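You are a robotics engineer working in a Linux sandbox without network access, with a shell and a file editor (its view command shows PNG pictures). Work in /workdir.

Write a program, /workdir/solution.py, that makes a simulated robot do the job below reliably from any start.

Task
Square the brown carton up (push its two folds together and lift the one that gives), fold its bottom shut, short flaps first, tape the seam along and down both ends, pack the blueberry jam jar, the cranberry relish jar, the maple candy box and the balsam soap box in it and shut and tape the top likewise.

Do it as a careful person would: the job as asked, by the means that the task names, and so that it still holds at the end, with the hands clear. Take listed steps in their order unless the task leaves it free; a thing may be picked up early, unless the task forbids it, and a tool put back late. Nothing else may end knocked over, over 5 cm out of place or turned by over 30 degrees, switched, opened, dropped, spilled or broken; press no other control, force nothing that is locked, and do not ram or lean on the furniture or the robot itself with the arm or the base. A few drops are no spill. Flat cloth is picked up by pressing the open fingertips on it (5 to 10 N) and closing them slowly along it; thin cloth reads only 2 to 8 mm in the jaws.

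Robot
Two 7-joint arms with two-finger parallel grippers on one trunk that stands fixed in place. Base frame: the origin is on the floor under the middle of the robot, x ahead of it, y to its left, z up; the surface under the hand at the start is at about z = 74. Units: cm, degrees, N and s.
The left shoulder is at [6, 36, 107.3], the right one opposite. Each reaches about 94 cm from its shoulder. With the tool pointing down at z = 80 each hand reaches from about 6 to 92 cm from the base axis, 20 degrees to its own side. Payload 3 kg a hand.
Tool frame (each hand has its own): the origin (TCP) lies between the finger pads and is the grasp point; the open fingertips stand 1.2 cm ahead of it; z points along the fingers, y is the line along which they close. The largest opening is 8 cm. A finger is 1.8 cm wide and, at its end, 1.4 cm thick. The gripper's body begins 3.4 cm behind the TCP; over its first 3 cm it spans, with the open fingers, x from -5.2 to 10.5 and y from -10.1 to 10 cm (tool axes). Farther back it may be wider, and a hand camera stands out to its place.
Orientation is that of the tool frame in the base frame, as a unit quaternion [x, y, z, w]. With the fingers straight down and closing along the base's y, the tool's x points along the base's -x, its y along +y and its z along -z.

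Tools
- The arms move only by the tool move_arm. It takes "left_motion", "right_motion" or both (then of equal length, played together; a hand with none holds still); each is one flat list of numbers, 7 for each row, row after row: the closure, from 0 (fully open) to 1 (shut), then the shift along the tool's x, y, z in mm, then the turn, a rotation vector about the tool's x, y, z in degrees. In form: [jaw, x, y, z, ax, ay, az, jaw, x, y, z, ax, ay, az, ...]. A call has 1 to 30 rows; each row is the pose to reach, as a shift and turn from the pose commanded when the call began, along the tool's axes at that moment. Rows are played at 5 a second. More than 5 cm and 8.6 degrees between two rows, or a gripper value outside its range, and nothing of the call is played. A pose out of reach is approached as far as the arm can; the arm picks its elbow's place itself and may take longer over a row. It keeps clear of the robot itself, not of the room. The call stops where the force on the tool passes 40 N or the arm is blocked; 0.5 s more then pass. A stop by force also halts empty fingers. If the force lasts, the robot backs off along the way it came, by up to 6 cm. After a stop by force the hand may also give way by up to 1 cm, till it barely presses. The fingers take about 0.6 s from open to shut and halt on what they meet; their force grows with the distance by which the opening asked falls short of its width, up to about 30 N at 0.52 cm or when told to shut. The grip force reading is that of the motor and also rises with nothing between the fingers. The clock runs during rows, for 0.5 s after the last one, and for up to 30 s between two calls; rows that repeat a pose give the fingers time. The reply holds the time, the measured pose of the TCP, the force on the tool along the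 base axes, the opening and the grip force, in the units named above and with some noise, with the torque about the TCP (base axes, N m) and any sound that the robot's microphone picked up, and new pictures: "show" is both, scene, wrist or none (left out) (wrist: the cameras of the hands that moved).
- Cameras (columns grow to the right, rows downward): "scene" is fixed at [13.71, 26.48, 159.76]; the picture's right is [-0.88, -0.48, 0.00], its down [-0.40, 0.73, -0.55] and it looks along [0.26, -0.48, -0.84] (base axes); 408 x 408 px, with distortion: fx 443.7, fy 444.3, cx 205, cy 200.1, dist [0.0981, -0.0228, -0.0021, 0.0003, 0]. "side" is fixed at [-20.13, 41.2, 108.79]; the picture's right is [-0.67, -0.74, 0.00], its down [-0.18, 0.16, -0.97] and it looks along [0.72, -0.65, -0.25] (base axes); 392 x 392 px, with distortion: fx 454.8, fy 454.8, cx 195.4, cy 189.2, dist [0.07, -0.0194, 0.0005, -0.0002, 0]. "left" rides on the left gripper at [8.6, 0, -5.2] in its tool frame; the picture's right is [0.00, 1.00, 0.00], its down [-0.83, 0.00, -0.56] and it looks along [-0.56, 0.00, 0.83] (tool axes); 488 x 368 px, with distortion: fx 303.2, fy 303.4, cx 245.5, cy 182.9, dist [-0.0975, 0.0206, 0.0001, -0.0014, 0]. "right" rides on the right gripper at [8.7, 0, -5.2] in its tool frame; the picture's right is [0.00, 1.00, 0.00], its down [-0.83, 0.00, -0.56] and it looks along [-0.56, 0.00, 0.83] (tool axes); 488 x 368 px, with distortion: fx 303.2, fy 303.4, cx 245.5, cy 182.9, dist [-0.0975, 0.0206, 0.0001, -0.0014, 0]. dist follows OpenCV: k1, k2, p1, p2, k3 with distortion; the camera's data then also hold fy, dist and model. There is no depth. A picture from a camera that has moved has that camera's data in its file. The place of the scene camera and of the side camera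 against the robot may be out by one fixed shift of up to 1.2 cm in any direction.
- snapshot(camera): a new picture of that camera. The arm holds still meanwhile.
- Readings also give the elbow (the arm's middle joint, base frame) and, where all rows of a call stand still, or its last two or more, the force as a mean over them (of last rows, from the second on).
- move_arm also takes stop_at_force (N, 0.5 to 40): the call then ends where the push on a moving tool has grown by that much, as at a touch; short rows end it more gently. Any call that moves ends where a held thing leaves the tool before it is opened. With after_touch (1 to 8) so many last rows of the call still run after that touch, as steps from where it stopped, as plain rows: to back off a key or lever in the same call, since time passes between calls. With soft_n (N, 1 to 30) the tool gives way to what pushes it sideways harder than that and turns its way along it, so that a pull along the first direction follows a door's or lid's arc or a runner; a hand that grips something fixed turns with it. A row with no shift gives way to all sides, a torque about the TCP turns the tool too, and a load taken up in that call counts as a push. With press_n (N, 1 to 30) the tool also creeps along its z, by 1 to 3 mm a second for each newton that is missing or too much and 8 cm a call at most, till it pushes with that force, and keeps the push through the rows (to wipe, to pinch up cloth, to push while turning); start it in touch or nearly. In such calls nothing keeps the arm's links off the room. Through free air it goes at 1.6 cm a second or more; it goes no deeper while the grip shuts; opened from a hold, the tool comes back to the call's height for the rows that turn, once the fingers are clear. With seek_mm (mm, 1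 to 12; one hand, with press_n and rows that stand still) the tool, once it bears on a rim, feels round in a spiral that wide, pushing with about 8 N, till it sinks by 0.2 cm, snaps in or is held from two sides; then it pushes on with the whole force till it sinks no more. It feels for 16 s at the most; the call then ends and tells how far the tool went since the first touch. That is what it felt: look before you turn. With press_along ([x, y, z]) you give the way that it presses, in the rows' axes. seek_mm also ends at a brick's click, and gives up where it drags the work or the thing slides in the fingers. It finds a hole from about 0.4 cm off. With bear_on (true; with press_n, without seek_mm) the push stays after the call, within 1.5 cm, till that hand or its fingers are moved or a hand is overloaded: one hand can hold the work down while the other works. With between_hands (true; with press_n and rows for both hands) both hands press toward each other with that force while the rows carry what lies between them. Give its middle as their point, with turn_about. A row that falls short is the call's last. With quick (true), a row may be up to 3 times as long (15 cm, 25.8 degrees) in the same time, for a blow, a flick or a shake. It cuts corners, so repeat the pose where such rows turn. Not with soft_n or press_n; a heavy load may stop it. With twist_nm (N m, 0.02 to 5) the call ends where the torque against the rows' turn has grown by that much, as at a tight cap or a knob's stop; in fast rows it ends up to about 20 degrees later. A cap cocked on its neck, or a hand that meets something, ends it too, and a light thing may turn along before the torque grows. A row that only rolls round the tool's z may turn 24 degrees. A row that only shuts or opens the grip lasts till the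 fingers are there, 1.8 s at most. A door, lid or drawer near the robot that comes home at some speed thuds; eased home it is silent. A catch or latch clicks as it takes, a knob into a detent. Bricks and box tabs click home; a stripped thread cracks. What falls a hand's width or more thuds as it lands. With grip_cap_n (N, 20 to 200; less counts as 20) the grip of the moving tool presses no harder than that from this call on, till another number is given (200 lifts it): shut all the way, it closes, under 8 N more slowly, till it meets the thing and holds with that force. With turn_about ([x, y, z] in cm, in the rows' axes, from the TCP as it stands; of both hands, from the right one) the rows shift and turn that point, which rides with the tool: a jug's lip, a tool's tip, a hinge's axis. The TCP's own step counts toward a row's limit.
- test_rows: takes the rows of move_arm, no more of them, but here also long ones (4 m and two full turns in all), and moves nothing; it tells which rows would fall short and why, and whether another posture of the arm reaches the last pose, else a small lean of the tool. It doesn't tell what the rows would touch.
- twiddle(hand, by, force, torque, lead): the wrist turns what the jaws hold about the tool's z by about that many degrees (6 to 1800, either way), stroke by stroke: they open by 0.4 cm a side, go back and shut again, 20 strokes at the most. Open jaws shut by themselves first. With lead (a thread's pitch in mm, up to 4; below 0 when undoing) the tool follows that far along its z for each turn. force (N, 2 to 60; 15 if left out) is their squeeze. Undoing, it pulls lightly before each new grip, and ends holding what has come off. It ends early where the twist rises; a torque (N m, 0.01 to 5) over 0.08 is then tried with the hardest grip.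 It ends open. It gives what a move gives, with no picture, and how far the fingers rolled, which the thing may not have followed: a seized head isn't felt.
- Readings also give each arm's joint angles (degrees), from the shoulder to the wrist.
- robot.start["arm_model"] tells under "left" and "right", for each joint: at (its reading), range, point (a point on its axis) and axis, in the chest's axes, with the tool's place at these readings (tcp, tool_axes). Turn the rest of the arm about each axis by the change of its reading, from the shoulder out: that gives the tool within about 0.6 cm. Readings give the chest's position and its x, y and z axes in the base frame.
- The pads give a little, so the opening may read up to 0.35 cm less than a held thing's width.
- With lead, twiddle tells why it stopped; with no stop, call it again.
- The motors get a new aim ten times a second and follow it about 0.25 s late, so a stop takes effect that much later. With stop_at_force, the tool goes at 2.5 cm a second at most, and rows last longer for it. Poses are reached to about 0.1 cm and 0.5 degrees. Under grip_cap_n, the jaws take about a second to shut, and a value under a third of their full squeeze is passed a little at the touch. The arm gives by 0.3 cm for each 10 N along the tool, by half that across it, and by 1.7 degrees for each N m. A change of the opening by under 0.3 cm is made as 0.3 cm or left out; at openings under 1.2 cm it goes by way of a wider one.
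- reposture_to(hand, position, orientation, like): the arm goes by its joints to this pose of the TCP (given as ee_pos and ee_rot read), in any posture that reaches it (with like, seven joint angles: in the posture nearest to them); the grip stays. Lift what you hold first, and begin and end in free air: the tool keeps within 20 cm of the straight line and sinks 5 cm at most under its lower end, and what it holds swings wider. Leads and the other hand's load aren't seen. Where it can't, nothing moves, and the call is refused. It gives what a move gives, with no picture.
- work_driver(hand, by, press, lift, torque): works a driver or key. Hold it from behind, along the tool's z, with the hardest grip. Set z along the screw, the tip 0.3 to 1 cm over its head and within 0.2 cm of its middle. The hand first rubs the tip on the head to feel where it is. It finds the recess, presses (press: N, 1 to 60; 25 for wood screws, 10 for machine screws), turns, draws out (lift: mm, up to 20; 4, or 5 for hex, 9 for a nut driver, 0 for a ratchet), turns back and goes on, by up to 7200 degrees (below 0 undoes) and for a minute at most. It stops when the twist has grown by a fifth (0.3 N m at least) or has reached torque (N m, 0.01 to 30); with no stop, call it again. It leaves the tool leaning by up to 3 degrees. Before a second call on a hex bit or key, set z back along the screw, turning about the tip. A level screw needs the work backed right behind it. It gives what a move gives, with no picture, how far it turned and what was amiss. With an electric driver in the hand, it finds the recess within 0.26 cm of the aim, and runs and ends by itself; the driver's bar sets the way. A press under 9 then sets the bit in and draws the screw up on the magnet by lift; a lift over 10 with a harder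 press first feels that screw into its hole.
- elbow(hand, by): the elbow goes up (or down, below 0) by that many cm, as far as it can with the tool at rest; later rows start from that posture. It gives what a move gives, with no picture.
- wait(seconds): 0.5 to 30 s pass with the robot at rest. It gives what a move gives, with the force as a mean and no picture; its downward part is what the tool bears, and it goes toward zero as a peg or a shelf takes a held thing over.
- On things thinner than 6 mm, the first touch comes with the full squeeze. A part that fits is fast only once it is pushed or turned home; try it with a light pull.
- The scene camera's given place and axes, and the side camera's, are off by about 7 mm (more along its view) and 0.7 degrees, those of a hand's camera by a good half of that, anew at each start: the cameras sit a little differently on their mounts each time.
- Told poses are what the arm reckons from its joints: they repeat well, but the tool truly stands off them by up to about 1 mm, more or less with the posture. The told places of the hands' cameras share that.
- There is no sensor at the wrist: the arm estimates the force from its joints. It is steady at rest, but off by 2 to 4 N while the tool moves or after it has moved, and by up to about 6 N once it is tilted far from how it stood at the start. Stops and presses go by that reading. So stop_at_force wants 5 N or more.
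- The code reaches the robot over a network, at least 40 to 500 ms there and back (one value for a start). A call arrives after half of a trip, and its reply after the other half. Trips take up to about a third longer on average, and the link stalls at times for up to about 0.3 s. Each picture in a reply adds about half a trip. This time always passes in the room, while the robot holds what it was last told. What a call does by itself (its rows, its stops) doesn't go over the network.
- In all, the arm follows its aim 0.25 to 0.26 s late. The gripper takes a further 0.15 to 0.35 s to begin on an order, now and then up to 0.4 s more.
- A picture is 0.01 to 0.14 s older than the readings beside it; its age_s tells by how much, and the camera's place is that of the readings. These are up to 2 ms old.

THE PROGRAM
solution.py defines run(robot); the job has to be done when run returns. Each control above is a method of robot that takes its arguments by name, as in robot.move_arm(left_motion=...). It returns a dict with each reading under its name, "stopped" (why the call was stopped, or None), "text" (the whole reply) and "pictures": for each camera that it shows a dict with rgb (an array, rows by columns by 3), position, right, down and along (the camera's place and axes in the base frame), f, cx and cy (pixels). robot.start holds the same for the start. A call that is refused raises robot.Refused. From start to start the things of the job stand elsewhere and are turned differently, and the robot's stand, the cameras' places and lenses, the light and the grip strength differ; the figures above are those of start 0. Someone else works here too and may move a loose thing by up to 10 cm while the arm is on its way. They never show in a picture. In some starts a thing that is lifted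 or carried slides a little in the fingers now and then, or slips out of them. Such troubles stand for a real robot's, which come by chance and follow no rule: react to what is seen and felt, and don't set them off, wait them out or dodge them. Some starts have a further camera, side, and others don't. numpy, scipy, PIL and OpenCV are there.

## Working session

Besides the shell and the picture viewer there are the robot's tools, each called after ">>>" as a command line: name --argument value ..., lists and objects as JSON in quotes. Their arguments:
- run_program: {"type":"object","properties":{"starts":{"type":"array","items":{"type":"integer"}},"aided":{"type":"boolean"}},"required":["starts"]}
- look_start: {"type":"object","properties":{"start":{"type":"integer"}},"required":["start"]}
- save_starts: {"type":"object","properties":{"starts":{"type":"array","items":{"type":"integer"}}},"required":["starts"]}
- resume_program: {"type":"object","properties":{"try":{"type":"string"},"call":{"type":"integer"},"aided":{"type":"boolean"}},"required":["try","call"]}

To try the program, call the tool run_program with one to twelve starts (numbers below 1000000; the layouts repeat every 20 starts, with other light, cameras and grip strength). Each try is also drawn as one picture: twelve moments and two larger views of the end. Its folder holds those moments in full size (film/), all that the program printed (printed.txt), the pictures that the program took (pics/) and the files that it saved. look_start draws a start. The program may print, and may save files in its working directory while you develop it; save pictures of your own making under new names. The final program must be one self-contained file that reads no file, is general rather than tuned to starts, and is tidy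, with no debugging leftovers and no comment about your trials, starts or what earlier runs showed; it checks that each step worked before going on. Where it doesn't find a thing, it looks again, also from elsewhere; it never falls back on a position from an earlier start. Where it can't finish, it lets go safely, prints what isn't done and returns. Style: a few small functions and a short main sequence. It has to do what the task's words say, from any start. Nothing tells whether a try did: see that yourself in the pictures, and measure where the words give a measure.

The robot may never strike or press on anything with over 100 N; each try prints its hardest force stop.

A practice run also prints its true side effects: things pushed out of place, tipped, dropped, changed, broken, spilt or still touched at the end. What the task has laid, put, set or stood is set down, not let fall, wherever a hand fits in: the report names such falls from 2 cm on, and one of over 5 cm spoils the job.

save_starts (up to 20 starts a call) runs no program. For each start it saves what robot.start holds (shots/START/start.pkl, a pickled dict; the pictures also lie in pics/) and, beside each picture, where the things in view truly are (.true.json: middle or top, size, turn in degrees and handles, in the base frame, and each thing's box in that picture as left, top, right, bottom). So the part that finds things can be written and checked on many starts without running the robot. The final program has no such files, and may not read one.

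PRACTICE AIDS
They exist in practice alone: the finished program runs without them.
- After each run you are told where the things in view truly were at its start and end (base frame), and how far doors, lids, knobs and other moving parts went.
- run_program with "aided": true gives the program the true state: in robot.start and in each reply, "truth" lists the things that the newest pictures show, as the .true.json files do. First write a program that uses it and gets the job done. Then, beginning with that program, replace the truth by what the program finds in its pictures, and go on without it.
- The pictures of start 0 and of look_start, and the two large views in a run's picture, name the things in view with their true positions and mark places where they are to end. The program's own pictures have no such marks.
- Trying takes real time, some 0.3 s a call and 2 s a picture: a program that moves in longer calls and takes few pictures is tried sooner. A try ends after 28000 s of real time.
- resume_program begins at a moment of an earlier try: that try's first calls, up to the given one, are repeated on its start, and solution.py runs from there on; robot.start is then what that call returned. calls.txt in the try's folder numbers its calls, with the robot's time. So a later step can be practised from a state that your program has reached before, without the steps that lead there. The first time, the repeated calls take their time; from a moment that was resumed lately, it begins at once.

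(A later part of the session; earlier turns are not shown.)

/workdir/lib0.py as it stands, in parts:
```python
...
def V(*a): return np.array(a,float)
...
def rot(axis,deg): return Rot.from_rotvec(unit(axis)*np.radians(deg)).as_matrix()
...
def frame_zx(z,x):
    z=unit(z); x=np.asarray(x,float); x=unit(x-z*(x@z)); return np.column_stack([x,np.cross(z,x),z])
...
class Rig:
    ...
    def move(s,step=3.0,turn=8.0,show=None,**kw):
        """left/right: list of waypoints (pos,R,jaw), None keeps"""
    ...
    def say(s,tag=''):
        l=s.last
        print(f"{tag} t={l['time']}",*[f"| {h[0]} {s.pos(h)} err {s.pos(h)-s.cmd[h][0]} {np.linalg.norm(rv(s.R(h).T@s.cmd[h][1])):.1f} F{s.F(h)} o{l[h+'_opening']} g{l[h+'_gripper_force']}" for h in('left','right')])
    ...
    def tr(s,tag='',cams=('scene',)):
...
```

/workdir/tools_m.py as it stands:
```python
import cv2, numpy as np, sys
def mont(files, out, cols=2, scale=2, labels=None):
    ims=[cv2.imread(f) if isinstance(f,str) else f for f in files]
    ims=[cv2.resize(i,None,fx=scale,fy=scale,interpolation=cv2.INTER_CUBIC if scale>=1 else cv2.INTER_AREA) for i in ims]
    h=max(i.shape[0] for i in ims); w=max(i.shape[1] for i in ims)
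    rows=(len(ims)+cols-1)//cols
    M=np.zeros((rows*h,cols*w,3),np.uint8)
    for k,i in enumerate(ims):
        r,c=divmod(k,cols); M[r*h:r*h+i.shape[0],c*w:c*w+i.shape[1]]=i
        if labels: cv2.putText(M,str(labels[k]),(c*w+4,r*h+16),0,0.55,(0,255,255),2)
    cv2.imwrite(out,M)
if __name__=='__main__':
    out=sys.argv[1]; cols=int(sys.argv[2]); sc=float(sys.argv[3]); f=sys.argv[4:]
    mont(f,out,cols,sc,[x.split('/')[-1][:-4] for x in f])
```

>>> run_program --starts '[14]' --aided true

```text
start 14: the program crashed; ended at 13 s after 5 calls; force stops 1, the hardest at 40 N; side effects: gift carton right is still touched; gift carton back is still touched; gift carton left is still touched; picture: runs/011_start14/film.png
truly, at the start (base frame, cm): brown carton middle [47.6, -17.6, 74.2], turned -94.0 degrees; blueberry jam jar middle [63.4, 6.1, 76.8], turned 159.0 degrees; brown carton inside top [42.7, -17.3, 81.8], turned -94.0 degrees; cranberry relish jar middle [64.2, 14.7, 76.8], turned -90.0 degrees; maple candy box middle [42.0, 3.3, 75.5], turned -137.0 degrees; balsam soap box middle [44.9, 17.2, 75.5], turned -153.0 degrees; brown carton back wall middle [46.5, -32.6, 75.1], turned to 178.0 degrees (shut 90.0, open 0.0); brown carton back bottom flap middle [37.1, -31.9, 75.1], turned to 0.0 degrees (shut 90.0, open 0.0); brown carton right wall middle [46.2, -36.1, 74.4], turned to 2.0 degrees (shut 90.0, open 0.0); brown carton back top flap middle [55.8, -33.3, 75.1], turned to 0.0 degrees (shut 90.0, open 0.0); brown carton right bottom flap middle [37.2, -35.4, 74.4], turned to -0.0 degrees (shut 90.0, open 0.0); brown carton left wall middle [47.9, -14.1, 74.8], turned to 2.0 degrees (shut 90.0, open 0.0); brown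 carton front bottom flap middle [38.3, -16.9, 74.2], turned to 0.0 degrees (shut 90.0, open 0.0); brown carton left bottom flap middle [38.9, -13.4, 74.8], turned to 0.0 degrees (shut 90.0, open 0.0); brown carton right top flap middle [55.2, -36.8, 74.4], turned to -0.0 degrees (shut 90.0, open 0.0); brown carton front top flap middle [57.0, -18.3, 74.2], turned to 0.0 degrees (shut 90.0, open 0.0)
truly, at the end (base frame, cm): brown carton middle [47.4, -19.0, 74.4], turned -94.0 degrees; blueberry jam jar middle [63.4, 6.1, 76.8], turned 159.0 degrees; brown carton inside top [42.5, -18.6, 82.1], turned -94.0 degrees; cranberry relish jar middle [64.2, 14.7, 76.8], turned -90.0 degrees; maple candy box middle [42.0, 3.3, 75.5], turned -137.0 degrees; balsam soap box middle [44.9, 17.2, 75.5], turned -153.0 degrees; brown carton left wall middle [47.8, -14.3, 78.5], turned to 30.4 degrees (shut 90.0, open 0.0); brown carton right wall middle [46.2, -36.5, 78.5], turned to 30.4 degrees (shut 90.0, open 0.0); brown carton left top flap middle [56.7, -15.0, 78.5], turned to 0.0 degrees (shut 90.0, open 0.0); brown carton back wall middle [46.5, -31.8, 82.6], turned to 149.6 degrees (shut 90.0, open 0.0); brown carton left bottom flap middle [38.8, -13.7, 78.5], turned to 0.0 degrees (shut 90.0, open 0.0); brown carton right top flap middle [55.2, -37.1, 78.5], turned to -0.0 degrees (shut 90.0, open 0.0); brown carton right bottom flap middle [37.2, -35.8, 78.5], turned to -0.0 degrees (shut 90.0, open 0.0); brown carton back top flap middle [55.9, -32.4, 82.6], turned to 0.0 degrees (shut 90.0, open 0.0); brown carton front top flap middle [56.8, -19.7, 74.4], turned to 0.1 degrees (shut 90.0, open 0.0); brown carton back bottom flap middle [37.2, -31.1, 82.6], turned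 to 0.0 degrees (shut 90.0, open 0.0)
truly, parts that move: brown carton back wall turns from 90 (shut) to 0 (open) degrees: 178 at the start, 149.5 to 178 on the way, 149.6 at the end; brown carton back bottom flap turns from 90 (shut) to 0 (open) degrees: 0 at the start, 0 to 0 on the way, 0 at the end; brown carton right wall turns from 90 (shut) to 0 (open) degrees: 2 at the start, 2 to 30.5 on the way, 30.4 at the end; brown carton back top flap turns from 90 (shut) to 0 (open) degrees: 0 at the start, 0 to 0 on the way, 0 at the end; brown carton right bottom flap turns from 90 (shut) to 0 (open) degrees: -0 at the start, -0 to -0 on the way, -0 at the end; brown carton left wall turns from 90 (shut) to 0 (open) degrees: 2 at the start, 2 to 30.5 on the way, 30.4 at the end; brown carton front bottom flap turns from 90 (shut) to 0 (open) degrees: 0 at the start, 0 to 0 on the way, 0 at the end; brown carton left bottom flap turns from 90 (shut) to 0 (open) degrees: 0 at the start, 0 to 0 on the way, 0 at the end
 t=5.6 | l [48.58 -4.58 75.44] err [ 0.07 -0.01  0.01] 0.3 F[-2.2 -0.7  0.9] o6.91 g0.0 | r [ 45.61 -45.51  76.01] err [-0.04  0.03  0.04] 0.3 F[-2.1  0.   0.3] o6.91 g0.1
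(2, 1.0, 0, 8, 0) t=7.6 | l [48.73 -5.55 75.36] err [ 0.36  1.02 -0.07] 0.9 F[ 0.3 22.9  3. ] o6.91 g0.6 | r [ 45.76 -44.38  76.09] err [-0.03 -0.83  0.12] 0.7 F[ -1.4 -23.5  -1.4] o6.91 g0.1
(20, 0.4, 0, 8, 0) t=10.6 | l [48.54 -5.52 75.34] err [ 0.12  0.37 -0.09] 0.3 F[-0.6  8.2  1.8] o6.91 g0.4 | r [ 45.82 -43.53  80.65] err [ 0.01 -0.28  0.07] 0.4 F[-1.7 -9.6 -0.8] o6.91 g0.1
STOP stopped in row 6 (left hand): the force on the tool passed its limit at 40 N (the readings are from after the stop); the commanded pose is now the measured one []
(50, 0.15, 6, 17, 0.1) t=12.4 | l [48.4  -6.97 75.36] err [0. 0. 0.] 0.0 F[-2.9  2.1  2.2] o6.89 g0.0 | r [ 45.81 -43.73  83.75] err [0. 0. 0.] 0.0 F[ 1.1 -5.5 -1.3] o6.91 g0.1
Traceback (most recent call last):
  File "solution.py", line 107, in run
    arc([(30,0.3,1,8,0),(40,0.2,3,10,0.05),(50,0.15,6,17,0.1)],0.8); g.tr(cams=('side',))
    ~~~^^^^^^^^^^^^^^^^^^^^^^^^^^^^^^^^^^^^^^^^^^^^^^^^^^^^^^^^^^^^
  File "solution.py", line 104, in arc
    assert not r['stopped']
           ^^^^^^^^^^^^^^^^
AssertionError
```

```bash
cd /workdir; d=$(ls -d runs/* | tail -1); head -10 $d/printed.txt | cut -c1-200; python3 tools_m.py tmp/a.png 4 1 $(ls $d/pics/*side.png | sed -n '2,9p')
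```

```text
 t=5.6 | l [48.58 -4.58 75.44] err [ 0.07 -0.01  0.01] 0.3 F[-2.2 -0.7  0.9] o6.91 g0.0 | r [ 45.61 -45.51  76.01] err [-0.04  0.03  0.04] 0.3 F[-2.1  0.   0.3] o6.91 g0.1
(2, 1.0, 0, 8, 0) t=7.6 | l [48.73 -5.55 75.36] err [ 0.36  1.02 -0.07] 0.9 F[ 0.3 22.9  3. ] o6.91 g0.6 | r [ 45.76 -44.38  76.09] err [-0.03 -0.83  0.12] 0.7 F[ -1.4 -23.5  -1.4] o6.91 g0.1
(20, 0.4, 0, 8, 0) t=10.6 | l [48.54 -5.52 75.34] err [ 0.12  0.37 -0.09] 0.3 F[-0.6  8.2  1.8] o6.91 g0.4 | r [ 45.82 -43.53  80.65] err [ 0.01 -0.28  0.07] 0.4 F[-1.7 -9.6 -0.8] o6.91 g0.1
STOP stopped in row 6 (left hand): the force on the tool passed its limit at 40 N (the readings are from after the stop); the commanded pose is now the measured one []
(50, 0.15, 6, 17, 0.1) t=12.4 | l [48.4  -6.97 75.36] err [0. 0. 0.] 0.0 F[-2.9  2.1  2.2] o6.89 g0.0 | r [ 45.81 -43.73  83.75] err [0. 0. 0.] 0.0 F[ 1.1 -5.5 -1.3] o6.91 g0.1
Traceback (most recent call last):
  File "/workdir/tools_m.py", line 14, in <module>
    mont(f,out,cols,sc,[x.split('/')[-1][:-4] for x in f])
    ~~~~^^^^^^^^^^^^^^^^^^^^^^^^^^^^^^^^^^^^^^^^^^^^^^^^^^
  File "/workdir/tools_m.py", line 5, in mont
    h=max(i.shape[0] for i in ims); w=max(i.shape[1] for i in ims)
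ValueError: max() iterable argument is empty
```

View /workdir/tmp/a.png

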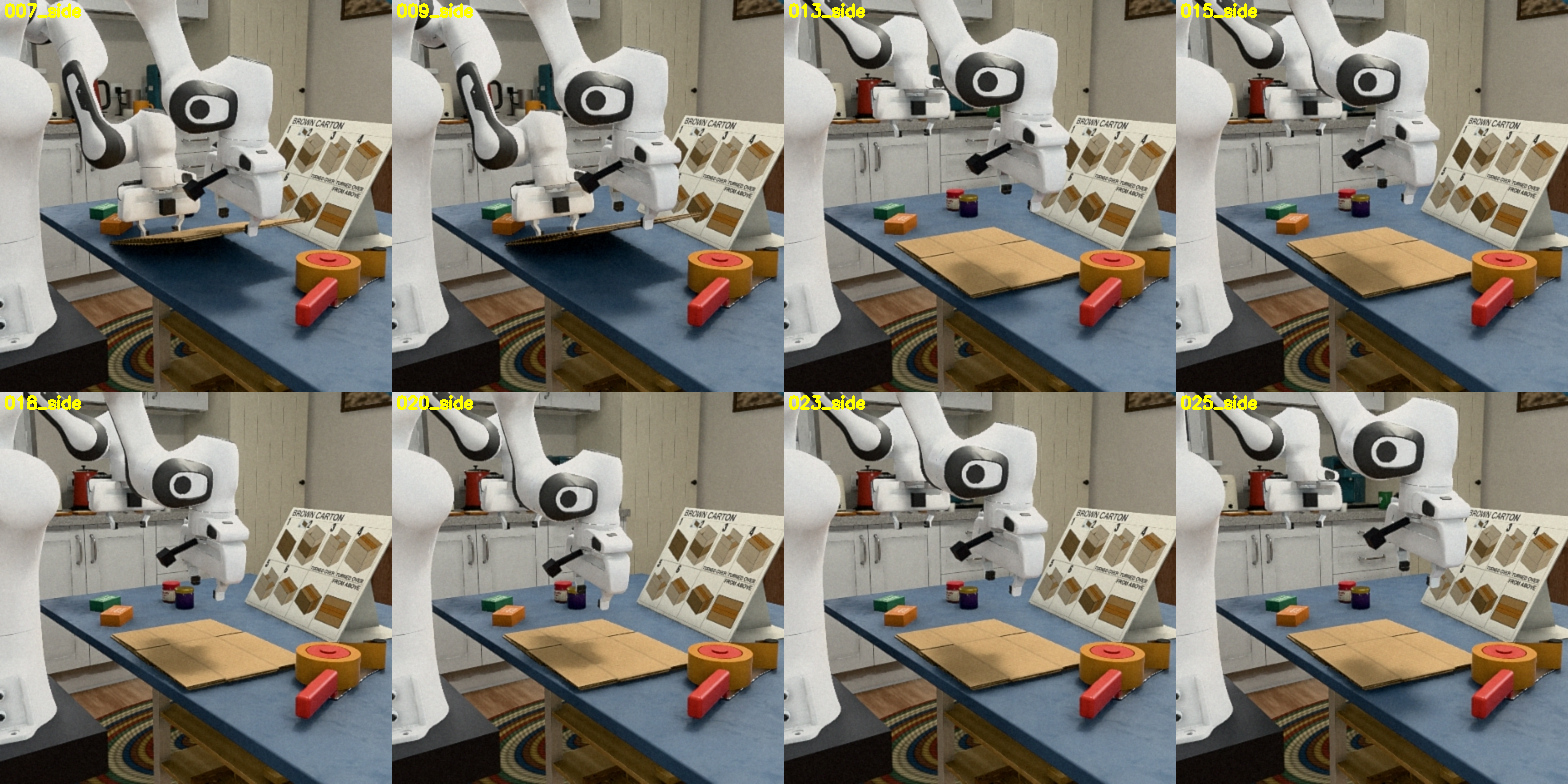

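```bash
cd /workdir && cat lib0.py && cat e2.py && cat mk.sh && ls
```

```text
import numpy as np, cv2, json, time
from scipy.spatial.transform import Rotation as Rot
np.set_printoptions(precision=2, suppress=True, linewidth=160)
X,Y,Z=np.eye(3)
def V(*a): return np.array(a,float)
def unit(v): v=np.asarray(v,float); return v/np.linalg.norm(v)
def rot(axis,deg): return Rot.from_rotvec(unit(axis)*np.radians(deg)).as_matrix()
def frame(z,y):
    z=unit(z); y=np.asarray(y,float); y=unit(y-z*(y@z)); return np.column_stack([np.cross(y,z),y,z])
def frame_zx(z,x):
    z=unit(z); x=np.asarray(x,float); x=unit(x-z*(x@z)); return np.column_stack([x,np.cross(z,x),z])
DOWN=frame(-Z,Y)
def down(yaw=0): return rot(Z,yaw)@DOWN
def rv(R): return np.degrees(Rot.from_matrix(R).as_rotvec())
class Rig:
    def __init__(s,robot):
        s.r=robot; s.last=robot.start; s.cmd={}; s.jaw={}; s.truth={}
        for h in('left','right'):
            s.sync(h); s.jaw[h]=float(np.clip(1-s.last[h+'_opening']/8,0,1)) if s.last[h+'_gripper_force']<3 else 1.0
        s.note(robot.start)
    def note(s,r):
        if 'left_ee_pos' in r: s.last=r
        for t in r.get('truth') or []: s.truth[t['name']]=t
        return r
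    def pos(s,h): return np.array(s.last[h+'_ee_pos'])
    def R(s,h): return Rot.from_quat(s.last[h+'_ee_rot']).as_matrix()
    def F(s,h): return np.array(s.last[h+'_contact_force'])
    def sync(s,h): s.cmd[h]=(s.pos(h),s.R(h))
    def move(s,step=3.0,turn=8.0,show=None,**kw):
        """left/right: list of waypoints (pos,R,jaw), None keeps"""
        ways={h:kw.pop(h) for h in('left','right') if h in kw}
        n=max(len(w) for w in ways.values()); cur={h:(*s.cmd[h],s.jaw[h]) for h in ways}; rows={h:[] for h in ways}
        for i in range(n):
            nxt={}; k=1
            for h,w in ways.items():
                p=w[i] if i<len(w) else (None,None,None)
                p=tuple(p)+(None,)*(3-len(p))
                nxt[h]=tuple(c if q is None else q for c,q in zip(cur[h],p))
                k=max(k,np.linalg.norm(nxt[h][0]-cur[h][0])/step,np.linalg.norm(rv(cur[h][1].T@nxt[h][1]))/turn)
            k=int(np.ceil(k-1e-6))
            for h in ways:
                (p0,R0,j0),(p1,R1,j1)=cur[h],nxt[h]; w=Rot.from_matrix(R0.T@R1).as_rotvec()
                for t in np.arange(1,k+1)/k: rows[h].append((p0+(p1-p0)*t,R0@Rot.from_rotvec(w*t).as_matrix(),j0+(j1-j0)*t))
            cur=nxt
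        N=len(next(iter(rows.values())))
        for a in range(0,N,30):
            args=dict(kw)
            if show and a+30>=N: args['show']=show
            for h in ways:
                p0,R0=s.cmd[h]
                args[h+'_motion']=[float(v) for p,R,j in rows[h][a:a+30] for v in(j,*(R0.T@(p-p0)*10),*rv(R0.T@R))]
            r=s.note(s.r.move_arm(**args))
            for h in ways:
                p,R,j=rows[h][a:a+30][-1]; s.jaw[h]=j
                s.cmd[h]=(p,R)
                if r['stopped'] or 'press_n' in kw or 'soft_n' in kw: s.sync(h)
                elif s.extra(r): print('TEXT',s.extra(r)); s.sync(h) if (np.linalg.norm(s.pos(h)-p)>0.7 or np.linalg.norm(rv(s.R(h).T@R))>3) else None
            if r['stopped']:
                print('STOP',r['stopped'],s.extra(r)); break
        return r
    def go(s,h,p=None,R=None,j=None,**kw): return s.move(**{h:[(p,R,j)]},**kw)
    def grip(s,h,j,n=4,**kw): 
        s.jaw[h]=j
        return s.move(**{h:[(None,None,j)]*n},**kw)
    def snap(s,c): return s.note(s.r.snapshot(camera=c))['pictures'][c]
    def repose(s,h,p,R,like=None):
        kw={} if like is None else {'like':[float(v) for v in like]}
        r=s.note(s.r.reposture_to(hand=h,position=[float(v) for v in p],orientation=[float(v) for v in Rot.from_matrix(R).as_quat()],**kw)); s.sync(h); return r
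    def say(s,tag=''):
        l=s.last
        print(f"{tag} t={l['time']}",*[f"| {h[0]} {s.pos(h)} err {s.pos(h)-s.cmd[h][0]} {np.linalg.norm(rv(s.R(h).T@s.cmd[h][1])):.1f} F{s.F(h)} o{l[h+'_opening']} g{l[h+'_gripper_force']}" for h in('left','right')])
    def look_from(s,h,eye,target,up=None):
        """put the wrist camera at eye, looking at target; up = rough tool x"""
        a=unit(np.asarray(target,float)-eye); u=-X if up is None else np.asarray(up,float)
        u=unit(u-a*(u@a))
        z=0.83*a+0.56*u; x=0.83*u-0.56*a; R=frame_zx(z,x)
        return np.asarray(eye,float)-R@V(8.7,0,-5.2),R
    def extra(s,r): return [l for l in r['text'].split('\n') if not l.startswith(('time','left_','right_','chest','left joints','right joints','pictures','stops so far','stopped in'))]
    def tr(s,tag='',cams=('scene',)):
        s.truth={}
        for c in cams: s.snap(c)
        o=[]
        for n,t in s.truth.items():
            n=n.replace('brown carton','').strip()
            if 'now' in t: o.append(''.join(w[:2] for w in n.replace(' flap','').split())+f"={t['now']:.0f}")
        t=s.truth.get('brown carton'); i=s.truth.get('brown carton inside')
        print(tag,' '.join(sorted(o)),t and (t['centre'],t['yaw'],t['tilt']),i and (i['top'],i['yaw']))
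def run(robot):
    g=Rig(robot); t=g.truth['brown carton']; a=np.radians(t['yaw']); u=V(np.cos(a),np.sin(a),0); tt=np.cross(Z,u); C=V(*t['centre'][:2],74)
    R0=frame_zx(-Z,-u); RR=rot(tt,6)@R0
    sn=lambda d:np.sin(np.radians(d)); cs=lambda d:np.cos(np.radians(d))
    def L(th,d,sh=0,lean=8):
        RL=rot(tt,-lean)@R0; h=0.12+1.8*sn(lean)
        uu=(h-0.35)*cs(th)/sn(th)-0.35/sn(th) if h-0.35>0.35*cs(th) else min(0,-0.35*sn(th)+(0.35*cs(th)-h+0.35)*sn(lean)/cs(lean))
        return (C+u*(-11+d+sh+uu)+Z*h-RL@V(-0.9,0,1.2),RL,0.15)
    def Rr(th,d,sh=0,press=0):
        z=0.35+15*sn(th)+(max(0,-0.35*cs(th)))
        return (C+u*(11+15*cs(th)-d+sh)+Z*(z-press)-RR@V(0.9,0,1.2),RR,0.15)
    l,r=L(2,-1),Rr(2,-1)
    g.move(left=[(l[0]+Z*12,*l[1:])],right=[(r[0]+Z*12,*r[1:])],step=4.5)
    g.move(left=[l],right=[r],step=2); g.say()
    def arc(S,step=0.6):
        r=g.move(left=[L(th,d,sh,le) for th,d,sh,le,p in S],right=[Rr(th,d,sh,p) for th,d,sh,le,p in S],step=step); g.say(S[-1])
        assert not r['stopped']
    arc([(2,1.0,0,8,0)]*3,0.5)
    arc([(10,0.9,0,8,0),(15,0.6,0,8,0),(20,0.4,0,8,0),(20,0.4,0,8,0)],0.6)
    arc([(30,0.3,1,8,0),(40,0.2,3,10,0.05),(50,0.15,6,17,0.1)],0.8); g.tr(cams=('side',))
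    arc([(60,0.15,8,24,0.1),(70,0.1,10,31,0.15),(76,0.1,11,31,0.2)],0.8); g.tr(cams=('side',))
    g.move(right=[Rr(76,0.1,11,0.3)]*2); g.say('press')
    p=g.cmd['left'][0]; g.move(left=[(p-u*3+Z*2,),(p-u*12+Z*14,),(p-u*20+Z*22,R0)]); g.say(); g.tr(cams=('side',))
    for A in((80,85,90,95,100),(105,110,115,120),(125,130,135),(130,125,120,115,110,105,100)):
        g.move(right=[Rr(th,0.0,11,0.25) for th in A],step=0.8); g.say(A[-1]); g.tr(cams=('side',))
    p=g.cmd['right'][0]
    g.move(right=[(p+Z*0.6,),(p+u*3+Z*0.8,),(p+u*8+Z*3,)],step=0.6); g.say(); g.tr(cams=('side',))
    robot.wait(seconds=10); g.tr(cams=('side',))
#!/bin/bash
cat "$@" > /workdir/solution.py
e1.py
e2.py
e3.py
e4.py
lib0.py
mk.sh
pics
runs
shots
solution.py
start0
tmp
tools_c.py
tools_m.py
```

```bash
cd /workdir && cat tools_c.py tools_m.py && cat runs/011_start14/printed.txt | tail -40
```

```text
import cv2, json, numpy as np
from tools_m import mont
def load(f):
    f=f.replace('.png','')
    c=json.load(open(f+'.json')); c={k:(np.array(v) if isinstance(v,list) else v) for k,v in c.items()}
    c['rgb']=cv2.imread(f+'.png')[:,:,::-1].copy(); return c
def project(c,P):
    P=np.asarray(P,float); d=P-c['position']; z=d@c['along']; x=d@c['right']/z; y=d@c['down']/z
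    k1,k2,p1,p2,k3=c['dist']; r2=x*x+y*y; s=1+r2*(k1+r2*(k2+r2*k3))
    return np.stack([c['f']*(x*s+2*p1*x*y+p2*(r2+2*x*x))+c['cx'],c['fy']*(y*s+p1*(r2+2*y*y)+2*p2*x*y)+c['cy']],-1)
def ray(c,uv):
    K=np.array([[c['f'],0,c['cx']],[0,c['fy'],c['cy']],[0,0,1]])
    n=cv2.undistortPoints(np.asarray(uv,float).reshape(-1,1,2),K,np.array(c['dist'],float)).reshape(-1,2)
    return n[:,:1]*c['right']+n[:,1:]*c['down']+c['along']
def onz(c,uv,z):
    d=ray(c,uv); return c['position']+d*((z-c['position'][2])/d[:,2:])
def rect(c,o,ex,ey,xr,yr,ppc=30,grid=1):
    xs=np.arange(xr[0],xr[1],1/ppc); ys=np.arange(yr[1],yr[0],-1/ppc)
    P=np.array(o)+xs[None,:,None]*np.array(ex)+ys[:,None,None]*np.array(ey)
    uv=project(c,P).astype(np.float32)
    im=cv2.remap(c['rgb'][:,:,::-1],uv[...,0],uv[...,1],cv2.INTER_CUBIC).copy()
    if grid:
        ov=im.copy()
        for x in np.arange(np.ceil(xr[0]),xr[1],grid):
            u=int((x-xr[0])*ppc); cv2.line(ov,(u,0),(u,im.shape[0]),(255,255,255),1); cv2.putText(im,f'{x:g}',(u+1,10),0,0.35,(0,255,255),1)
        for y in np.arange(np.ceil(yr[0]),yr[1],grid):
            v=int((yr[1]-y)*ppc); cv2.line(ov,(0,v),(im.shape[1],v),(255,255,255),1); cv2.putText(im,f'{y:g}',(0,v-1),0,0.35,(0,255,255),1)
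        im=cv2.addWeighted(im,0.75,ov,0.25,0)
    return im
import cv2, numpy as np, sys
def mont(files, out, cols=2, scale=2, labels=None):
    ims=[cv2.imread(f) if isinstance(f,str) else f for f in files]
    ims=[cv2.resize(i,None,fx=scale,fy=scale,interpolation=cv2.INTER_CUBIC if scale>=1 else cv2.INTER_AREA) for i in ims]
    h=max(i.shape[0] for i in ims); w=max(i.shape[1] for i in ims)
    rows=(len(ims)+cols-1)//cols
    M=np.zeros((rows*h,cols*w,3),np.uint8)
    for k,i in enumerate(ims):
        r,c=divmod(k,cols); M[r*h:r*h+i.shape[0],c*w:c*w+i.shape[1]]=i
        if labels: cv2.putText(M,str(labels[k]),(c*w+4,r*h+16),0,0.55,(0,255,255),2)
    cv2.imwrite(out,M)
if __name__=='__main__':
    out=sys.argv[1]; cols=int(sys.argv[2]); sc=float(sys.argv[3]); f=sys.argv[4:]
    mont(f,out,cols,sc,[x.split('/')[-1][:-4] for x in f])
 t=5.6 | l [48.58 -4.58 75.44] err [ 0.07 -0.01  0.01] 0.3 F[-2.2 -0.7  0.9] o6.91 g0.0 | r [ 45.61 -45.51  76.01] err [-0.04  0.03  0.04] 0.3 F[-2.1  0.   0.3] o6.91 g0.1
(2, 1.0, 0, 8, 0) t=7.6 | l [48.73 -5.55 75.36] err [ 0.36  1.02 -0.07] 0.9 F[ 0.3 22.9  3. ] o6.91 g0.6 | r [ 45.76 -44.38  76.09] err [-0.03 -0.83  0.12] 0.7 F[ -1.4 -23.5  -1.4] o6.91 g0.1
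(20, 0.4, 0, 8, 0) t=10.6 | l [48.54 -5.52 75.34] err [ 0.12  0.37 -0.09] 0.3 F[-0.6  8.2  1.8] o6.91 g0.4 | r [ 45.82 -43.53  80.65] err [ 0.01 -0.28  0.07] 0.4 F[-1.7 -9.6 -0.8] o6.91 g0.1
STOP stopped in row 6 (left hand): the force on the tool passed its limit at 40 N (the readings are from after the stop); the commanded pose is now the measured one []
(50, 0.15, 6, 17, 0.1) t=12.4 | l [48.4  -6.97 75.36] err [0. 0. 0.] 0.0 F[-2.9  2.1  2.2] o6.89 g0.0 | r [ 45.81 -43.73  83.75] err [0. 0. 0.] 0.0 F[ 1.1 -5.5 -1.3] o6.91 g0.1
Traceback (most recent call last):
  File "solution.py", line 107, in run
    arc([(30,0.3,1,8,0),(40,0.2,3,10,0.05),(50,0.15,6,17,0.1)],0.8); g.tr(cams=('side',))
    ~~~^^^^^^^^^^^^^^^^^^^^^^^^^^^^^^^^^^^^^^^^^^^^^^^^^^^^^^^^^^^^
  File "solution.py", line 104, in arc
    assert not r['stopped']
           ^^^^^^^^^^^^^^^^
AssertionError
```

View /workdir/runs/011_start14/film.png

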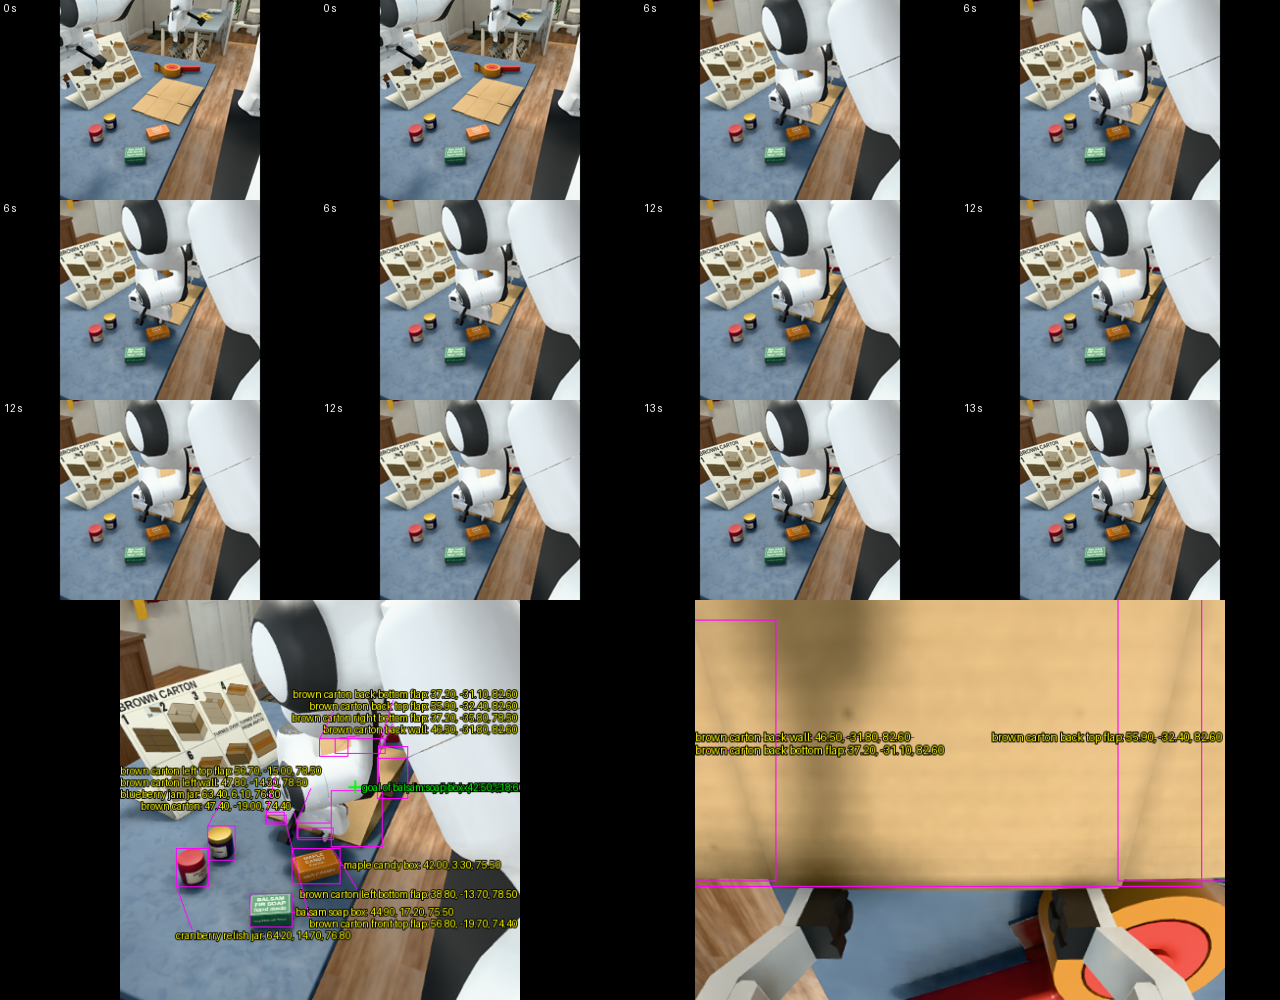

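```bash
cd /workdir && ls start0/pics shots/14/pics runs/011_start14/* && cat shots/14/pics/000_scene.true.json | head -c 5000
```

```text
runs/011_start14/calls.txt
runs/011_start14/film.png
runs/011_start14/printed.txt
runs/011_start14/solution.py

runs/011_start14/film:
00_0s.png
01_0s.png
02_6s.png
03_6s.png
04_6s.png
05_6s.png
06_12s.png
07_12s.png
08_12s.png
09_12s.png
10_13s.png
11_13s.png

runs/011_start14/pics:
000_left.json
000_left.png
000_right.json
000_right.png
000_scene.json
000_scene.png
000_side.json
000_side.png

shots/14/pics:
000_left.json
000_left.png
000_left.true.json
000_right.json
000_right.png
000_right.true.json
000_scene.json
000_scene.png
000_scene.true.json
000_side.json
000_side.png
000_side.true.json

start0/pics:
000_left.json
000_left.png
000_right.json
000_right.png
000_scene.json
000_scene.png
000_side.json
000_side.png
{"time_s": 0.0, "things": [{"name": "brown carton", "centre": [47.6, -17.6, 74.2], "size": [22.0, 11.1, 0.4], "yaw": -94.0, "tilt": 0, "foot_top_z": [74.0, 74.3], "box": [170, 210, 240, 247]}, {"name": "blueberry jam jar", "centre": [63.4, 6.1, 76.8], "size": [5.2, 5.2, 5.6], "yaw": 159.0, "tilt": 0, "foot_top_z": [74.0, 79.6], "box": [89, 230, 117, 265]}, {"name": "brown carton inside", "top": [42.7, -17.3, 81.8], "size": [20.8, 13.8], "yaw": -94.0}, {"name": "cranberry relish jar", "centre": [64.2, 14.7, 76.8], "size": [5.2, 5.2, 5.6], "yaw": -90.0, "tilt": 0, "foot_top_z": [74.0, 79.6], "box": [57, 253, 90, 292]}, {"name": "maple candy box", "centre": [42.0, 3.3, 75.5], "size": [9.0, 5.0, 3.0], "yaw": -137.0, "tilt": 0, "foot_top_z": [74.0, 77.0], "box": [175, 253, 224, 289]}, {"name": "balsam soap box", "centre": [44.9, 17.2, 75.5], "size": [7.5, 4.8, 3.0], "yaw": -153.0, "tilt": 0, "foot_top_z": [74.0, 77.0], "box":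 [132, 299, 175, 333]}, {"name": "brown carton back wall", "centre": [46.5, -32.6, 75.1], "moves": "turns", "axis": [-1.0, 0.08, 0.0], "pivot": [45.6, -43.5, 74.9], "now": 178.0, "shut_open": [90.0, 0.0], "box": [199, 163, 268, 210]}, {"name": "brown carton back bottom flap", "centre": [37.1, -31.9, 75.1], "handles": [[33.9, -35.2, 75.1]], "moves": "turns", "axis": [-0.08, -1.0, 0.0], "pivot": [40.9, -32.2, 75.1], "now": 0.0, "shut_open": [90.0, 0.0], "box": [239, 173, 293, 219]}, {"name": "brown carton right wall", "centre": [46.2, -36.1, 74.4], "moves": "turns", "axis": [-1.0, 0.08, 0.0], "pivot": [46.8, -28.6, 74.3], "now": 2.0, "shut_open": [90.0, 0.0]}, {"name": "brown carton back top flap", "centre": [55.8, -33.3, 75.1], "handles": [[58.8, -33.5, 75.1]], "moves": "turns", "axis": [0.08, 1.0, 0.0], "pivot": [52.0, -33.0, 75.1], "now": 0.0, "shut_open": [90.0, 0.0], "box": [175, 158, 232, 198]}, {"name": "brown carton right bottom flap", "centre": [37.2, -35.4, 74.4], "handles": [[34.4, -32.8, 74.4]], "moves": "turns", "axis": [0.08, 1.0, -0.03], "pivot": [41.0, -35.7, 74.4], "now": -0.0, "shut_open": [90.0, 0.0]}, {"name": "brown carton left wall", "centre": [47.9, -14.1, 74.8], "moves": "turns", "axis": [-1.0, 0.08, 0.0], "pivot": [47.3, -21.6, 74.9], "now": 2.0, "shut_open": [90.0, 0.0], "box": [171, 199, 237, 246]}, {"name": "brown carton front bottom flap", "centre": [38.3, -16.9, 74.2], "handles": [[35.6, -13.1, 74.2]], "moves": "turns", "axis": [0.08, 1.0, 0.0], "pivot": [42.1, -17.2, 74.2], "now": 0.0, "shut_open": [90.0, 0.0], "box": [213, 207, 276, 257]}, {"name": "brown carton left bottom flap", "centre": [38.9, -13.4, 74.8], "handles": [[35.8, -15.6, 74.9]], "moves": "turns", "axis": [-0.08, -1.0, 0.03], "pivot": [42.7, -13.7, 74.8], "now": 0.0, "shut_open":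 [90.0, 0.0], "box": [211, 210, 265, 255]}, {"name": "brown carton right top flap", "centre": [55.2, -36.8, 74.4], "handles": [[58.1, -37.0, 74.4]], "moves": "turns", "axis": [-0.08, -1.0, 0.03], "pivot": [51.4, -36.5, 74.4], "now": -0.0, "shut_open": [90.0, 0.0]}, {"name": "brown carton front top flap", "centre": [57.0, -18.3, 74.2], "handles": [[59.9, -18.6, 74.2]], "moves": "turns", "axis": [-0.08, -1.0, 0.0], "pivot": [53.2, -18.1, 74.2], "now": 0.0, "shut_open": [90.0, 0.0], "box": [144, 192, 199, 232]}]}
```

```bash
cd /workdir && cat > e2.py <<'EOF'
def run(robot):
    g=Rig(robot); t=g.truth['brown carton']; a=np.radians(t['yaw']); u=V(np.cos(a),np.sin(a),0); tt=np.cross(Z,u); C=V(*t['centre'][:2],74)
    R0=frame_zx(-Z,-u); RR=rot(tt,6)@R0
    sn=lambda d:np.sin(np.radians(d)); cs=lambda d:np.cos(np.radians(d))
    def L(th,d,sh=0,lean=8):
        RL=rot(tt,-lean)@R0; h=0.25+1.8*sn(lean)
        uu=(h-0.35)*cs(th)/sn(th)-0.35/sn(th) if h-0.35>0.35*cs(th) else min(0,-0.35*sn(th)+(0.35*cs(th)-h+0.35)*sn(lean)/cs(lean))
        return (C+u*(-11+d+sh+uu)+Z*h-RL@V(-0.9,0,1.2),RL,0.15)
    def Rr(th,d,sh=0,press=0):
        z=0.35+15*sn(th)+(max(0,-0.35*cs(th)))
        return (C+u*(11+15*cs(th)-d+sh)+Z*(z-press)-RR@V(0.9,0,1.2),RR,0.15)
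    l,r=L(2,-1,0,3),Rr(2,-1)
    g.move(left=[(l[0]+Z*12,*l[1:])],right=[(r[0]+Z*12,*r[1:])],step=4.5)
    g.move(left=[l],right=[r],step=2); g.say()
    def arc(S,step=0.6):
        r=g.move(left=[L(th,d,sh,le) for th,d,sh,le,p in S],right=[Rr(th,d,sh,p) for th,d,sh,le,p in S],step=step); g.say(S[-1])
        assert not r['stopped']
    arc([(2,1.0,0,3,0)]*3,0.5)
    arc([(10,0.9,0,3,0),(15,0.6,0,3,0),(20,0.4,0,3,0),(20,0.4,0,3,0)],0.6)
    arc([(30,0.3,0,3,0)],0.8);arc([(40,0.2,0,8,0.05)],0.8);arc([(50,0.15,0,17,0.1)],0.8); g.tr(cams=('side',))
    arc([(60,0.15,0,24,0.1)],0.8);arc([(70,0.1,0,30,0.15)],0.8);arc([(76,0.1,0,30,0.2)],0.8); g.tr(cams=('side',))
    g.move(right=[Rr(76,0.1,0,0.3)]*2); g.say('press')
    p=g.cmd['left'][0]; g.move(left=[(p-u*1+Z*3,),(p-u*12+Z*14,),(p-u*20+Z*22,R0)]); g.say(); g.tr(cams=('side',))
    for A in((80,85,90,95,100),(105,110,115,120),(125,130,135),(130,125,120,115,110,105,100)):
        g.move(right=[Rr(th,0.0,0,0.25) for th in A],step=0.8); g.say(A[-1]); g.tr(cams=('side',))
    p=g.cmd['right'][0]
    g.move(right=[(p+Z*0.6,),(p+u*3+Z*0.8,),(p+u*8+Z*3,)],step=0.6); g.say(); g.tr(cams=('side',))
    robot.wait(seconds=10); g.tr(cams=('side',))
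EOF
./mk.sh lib0.py e2.py
```

```text
(no output)
```

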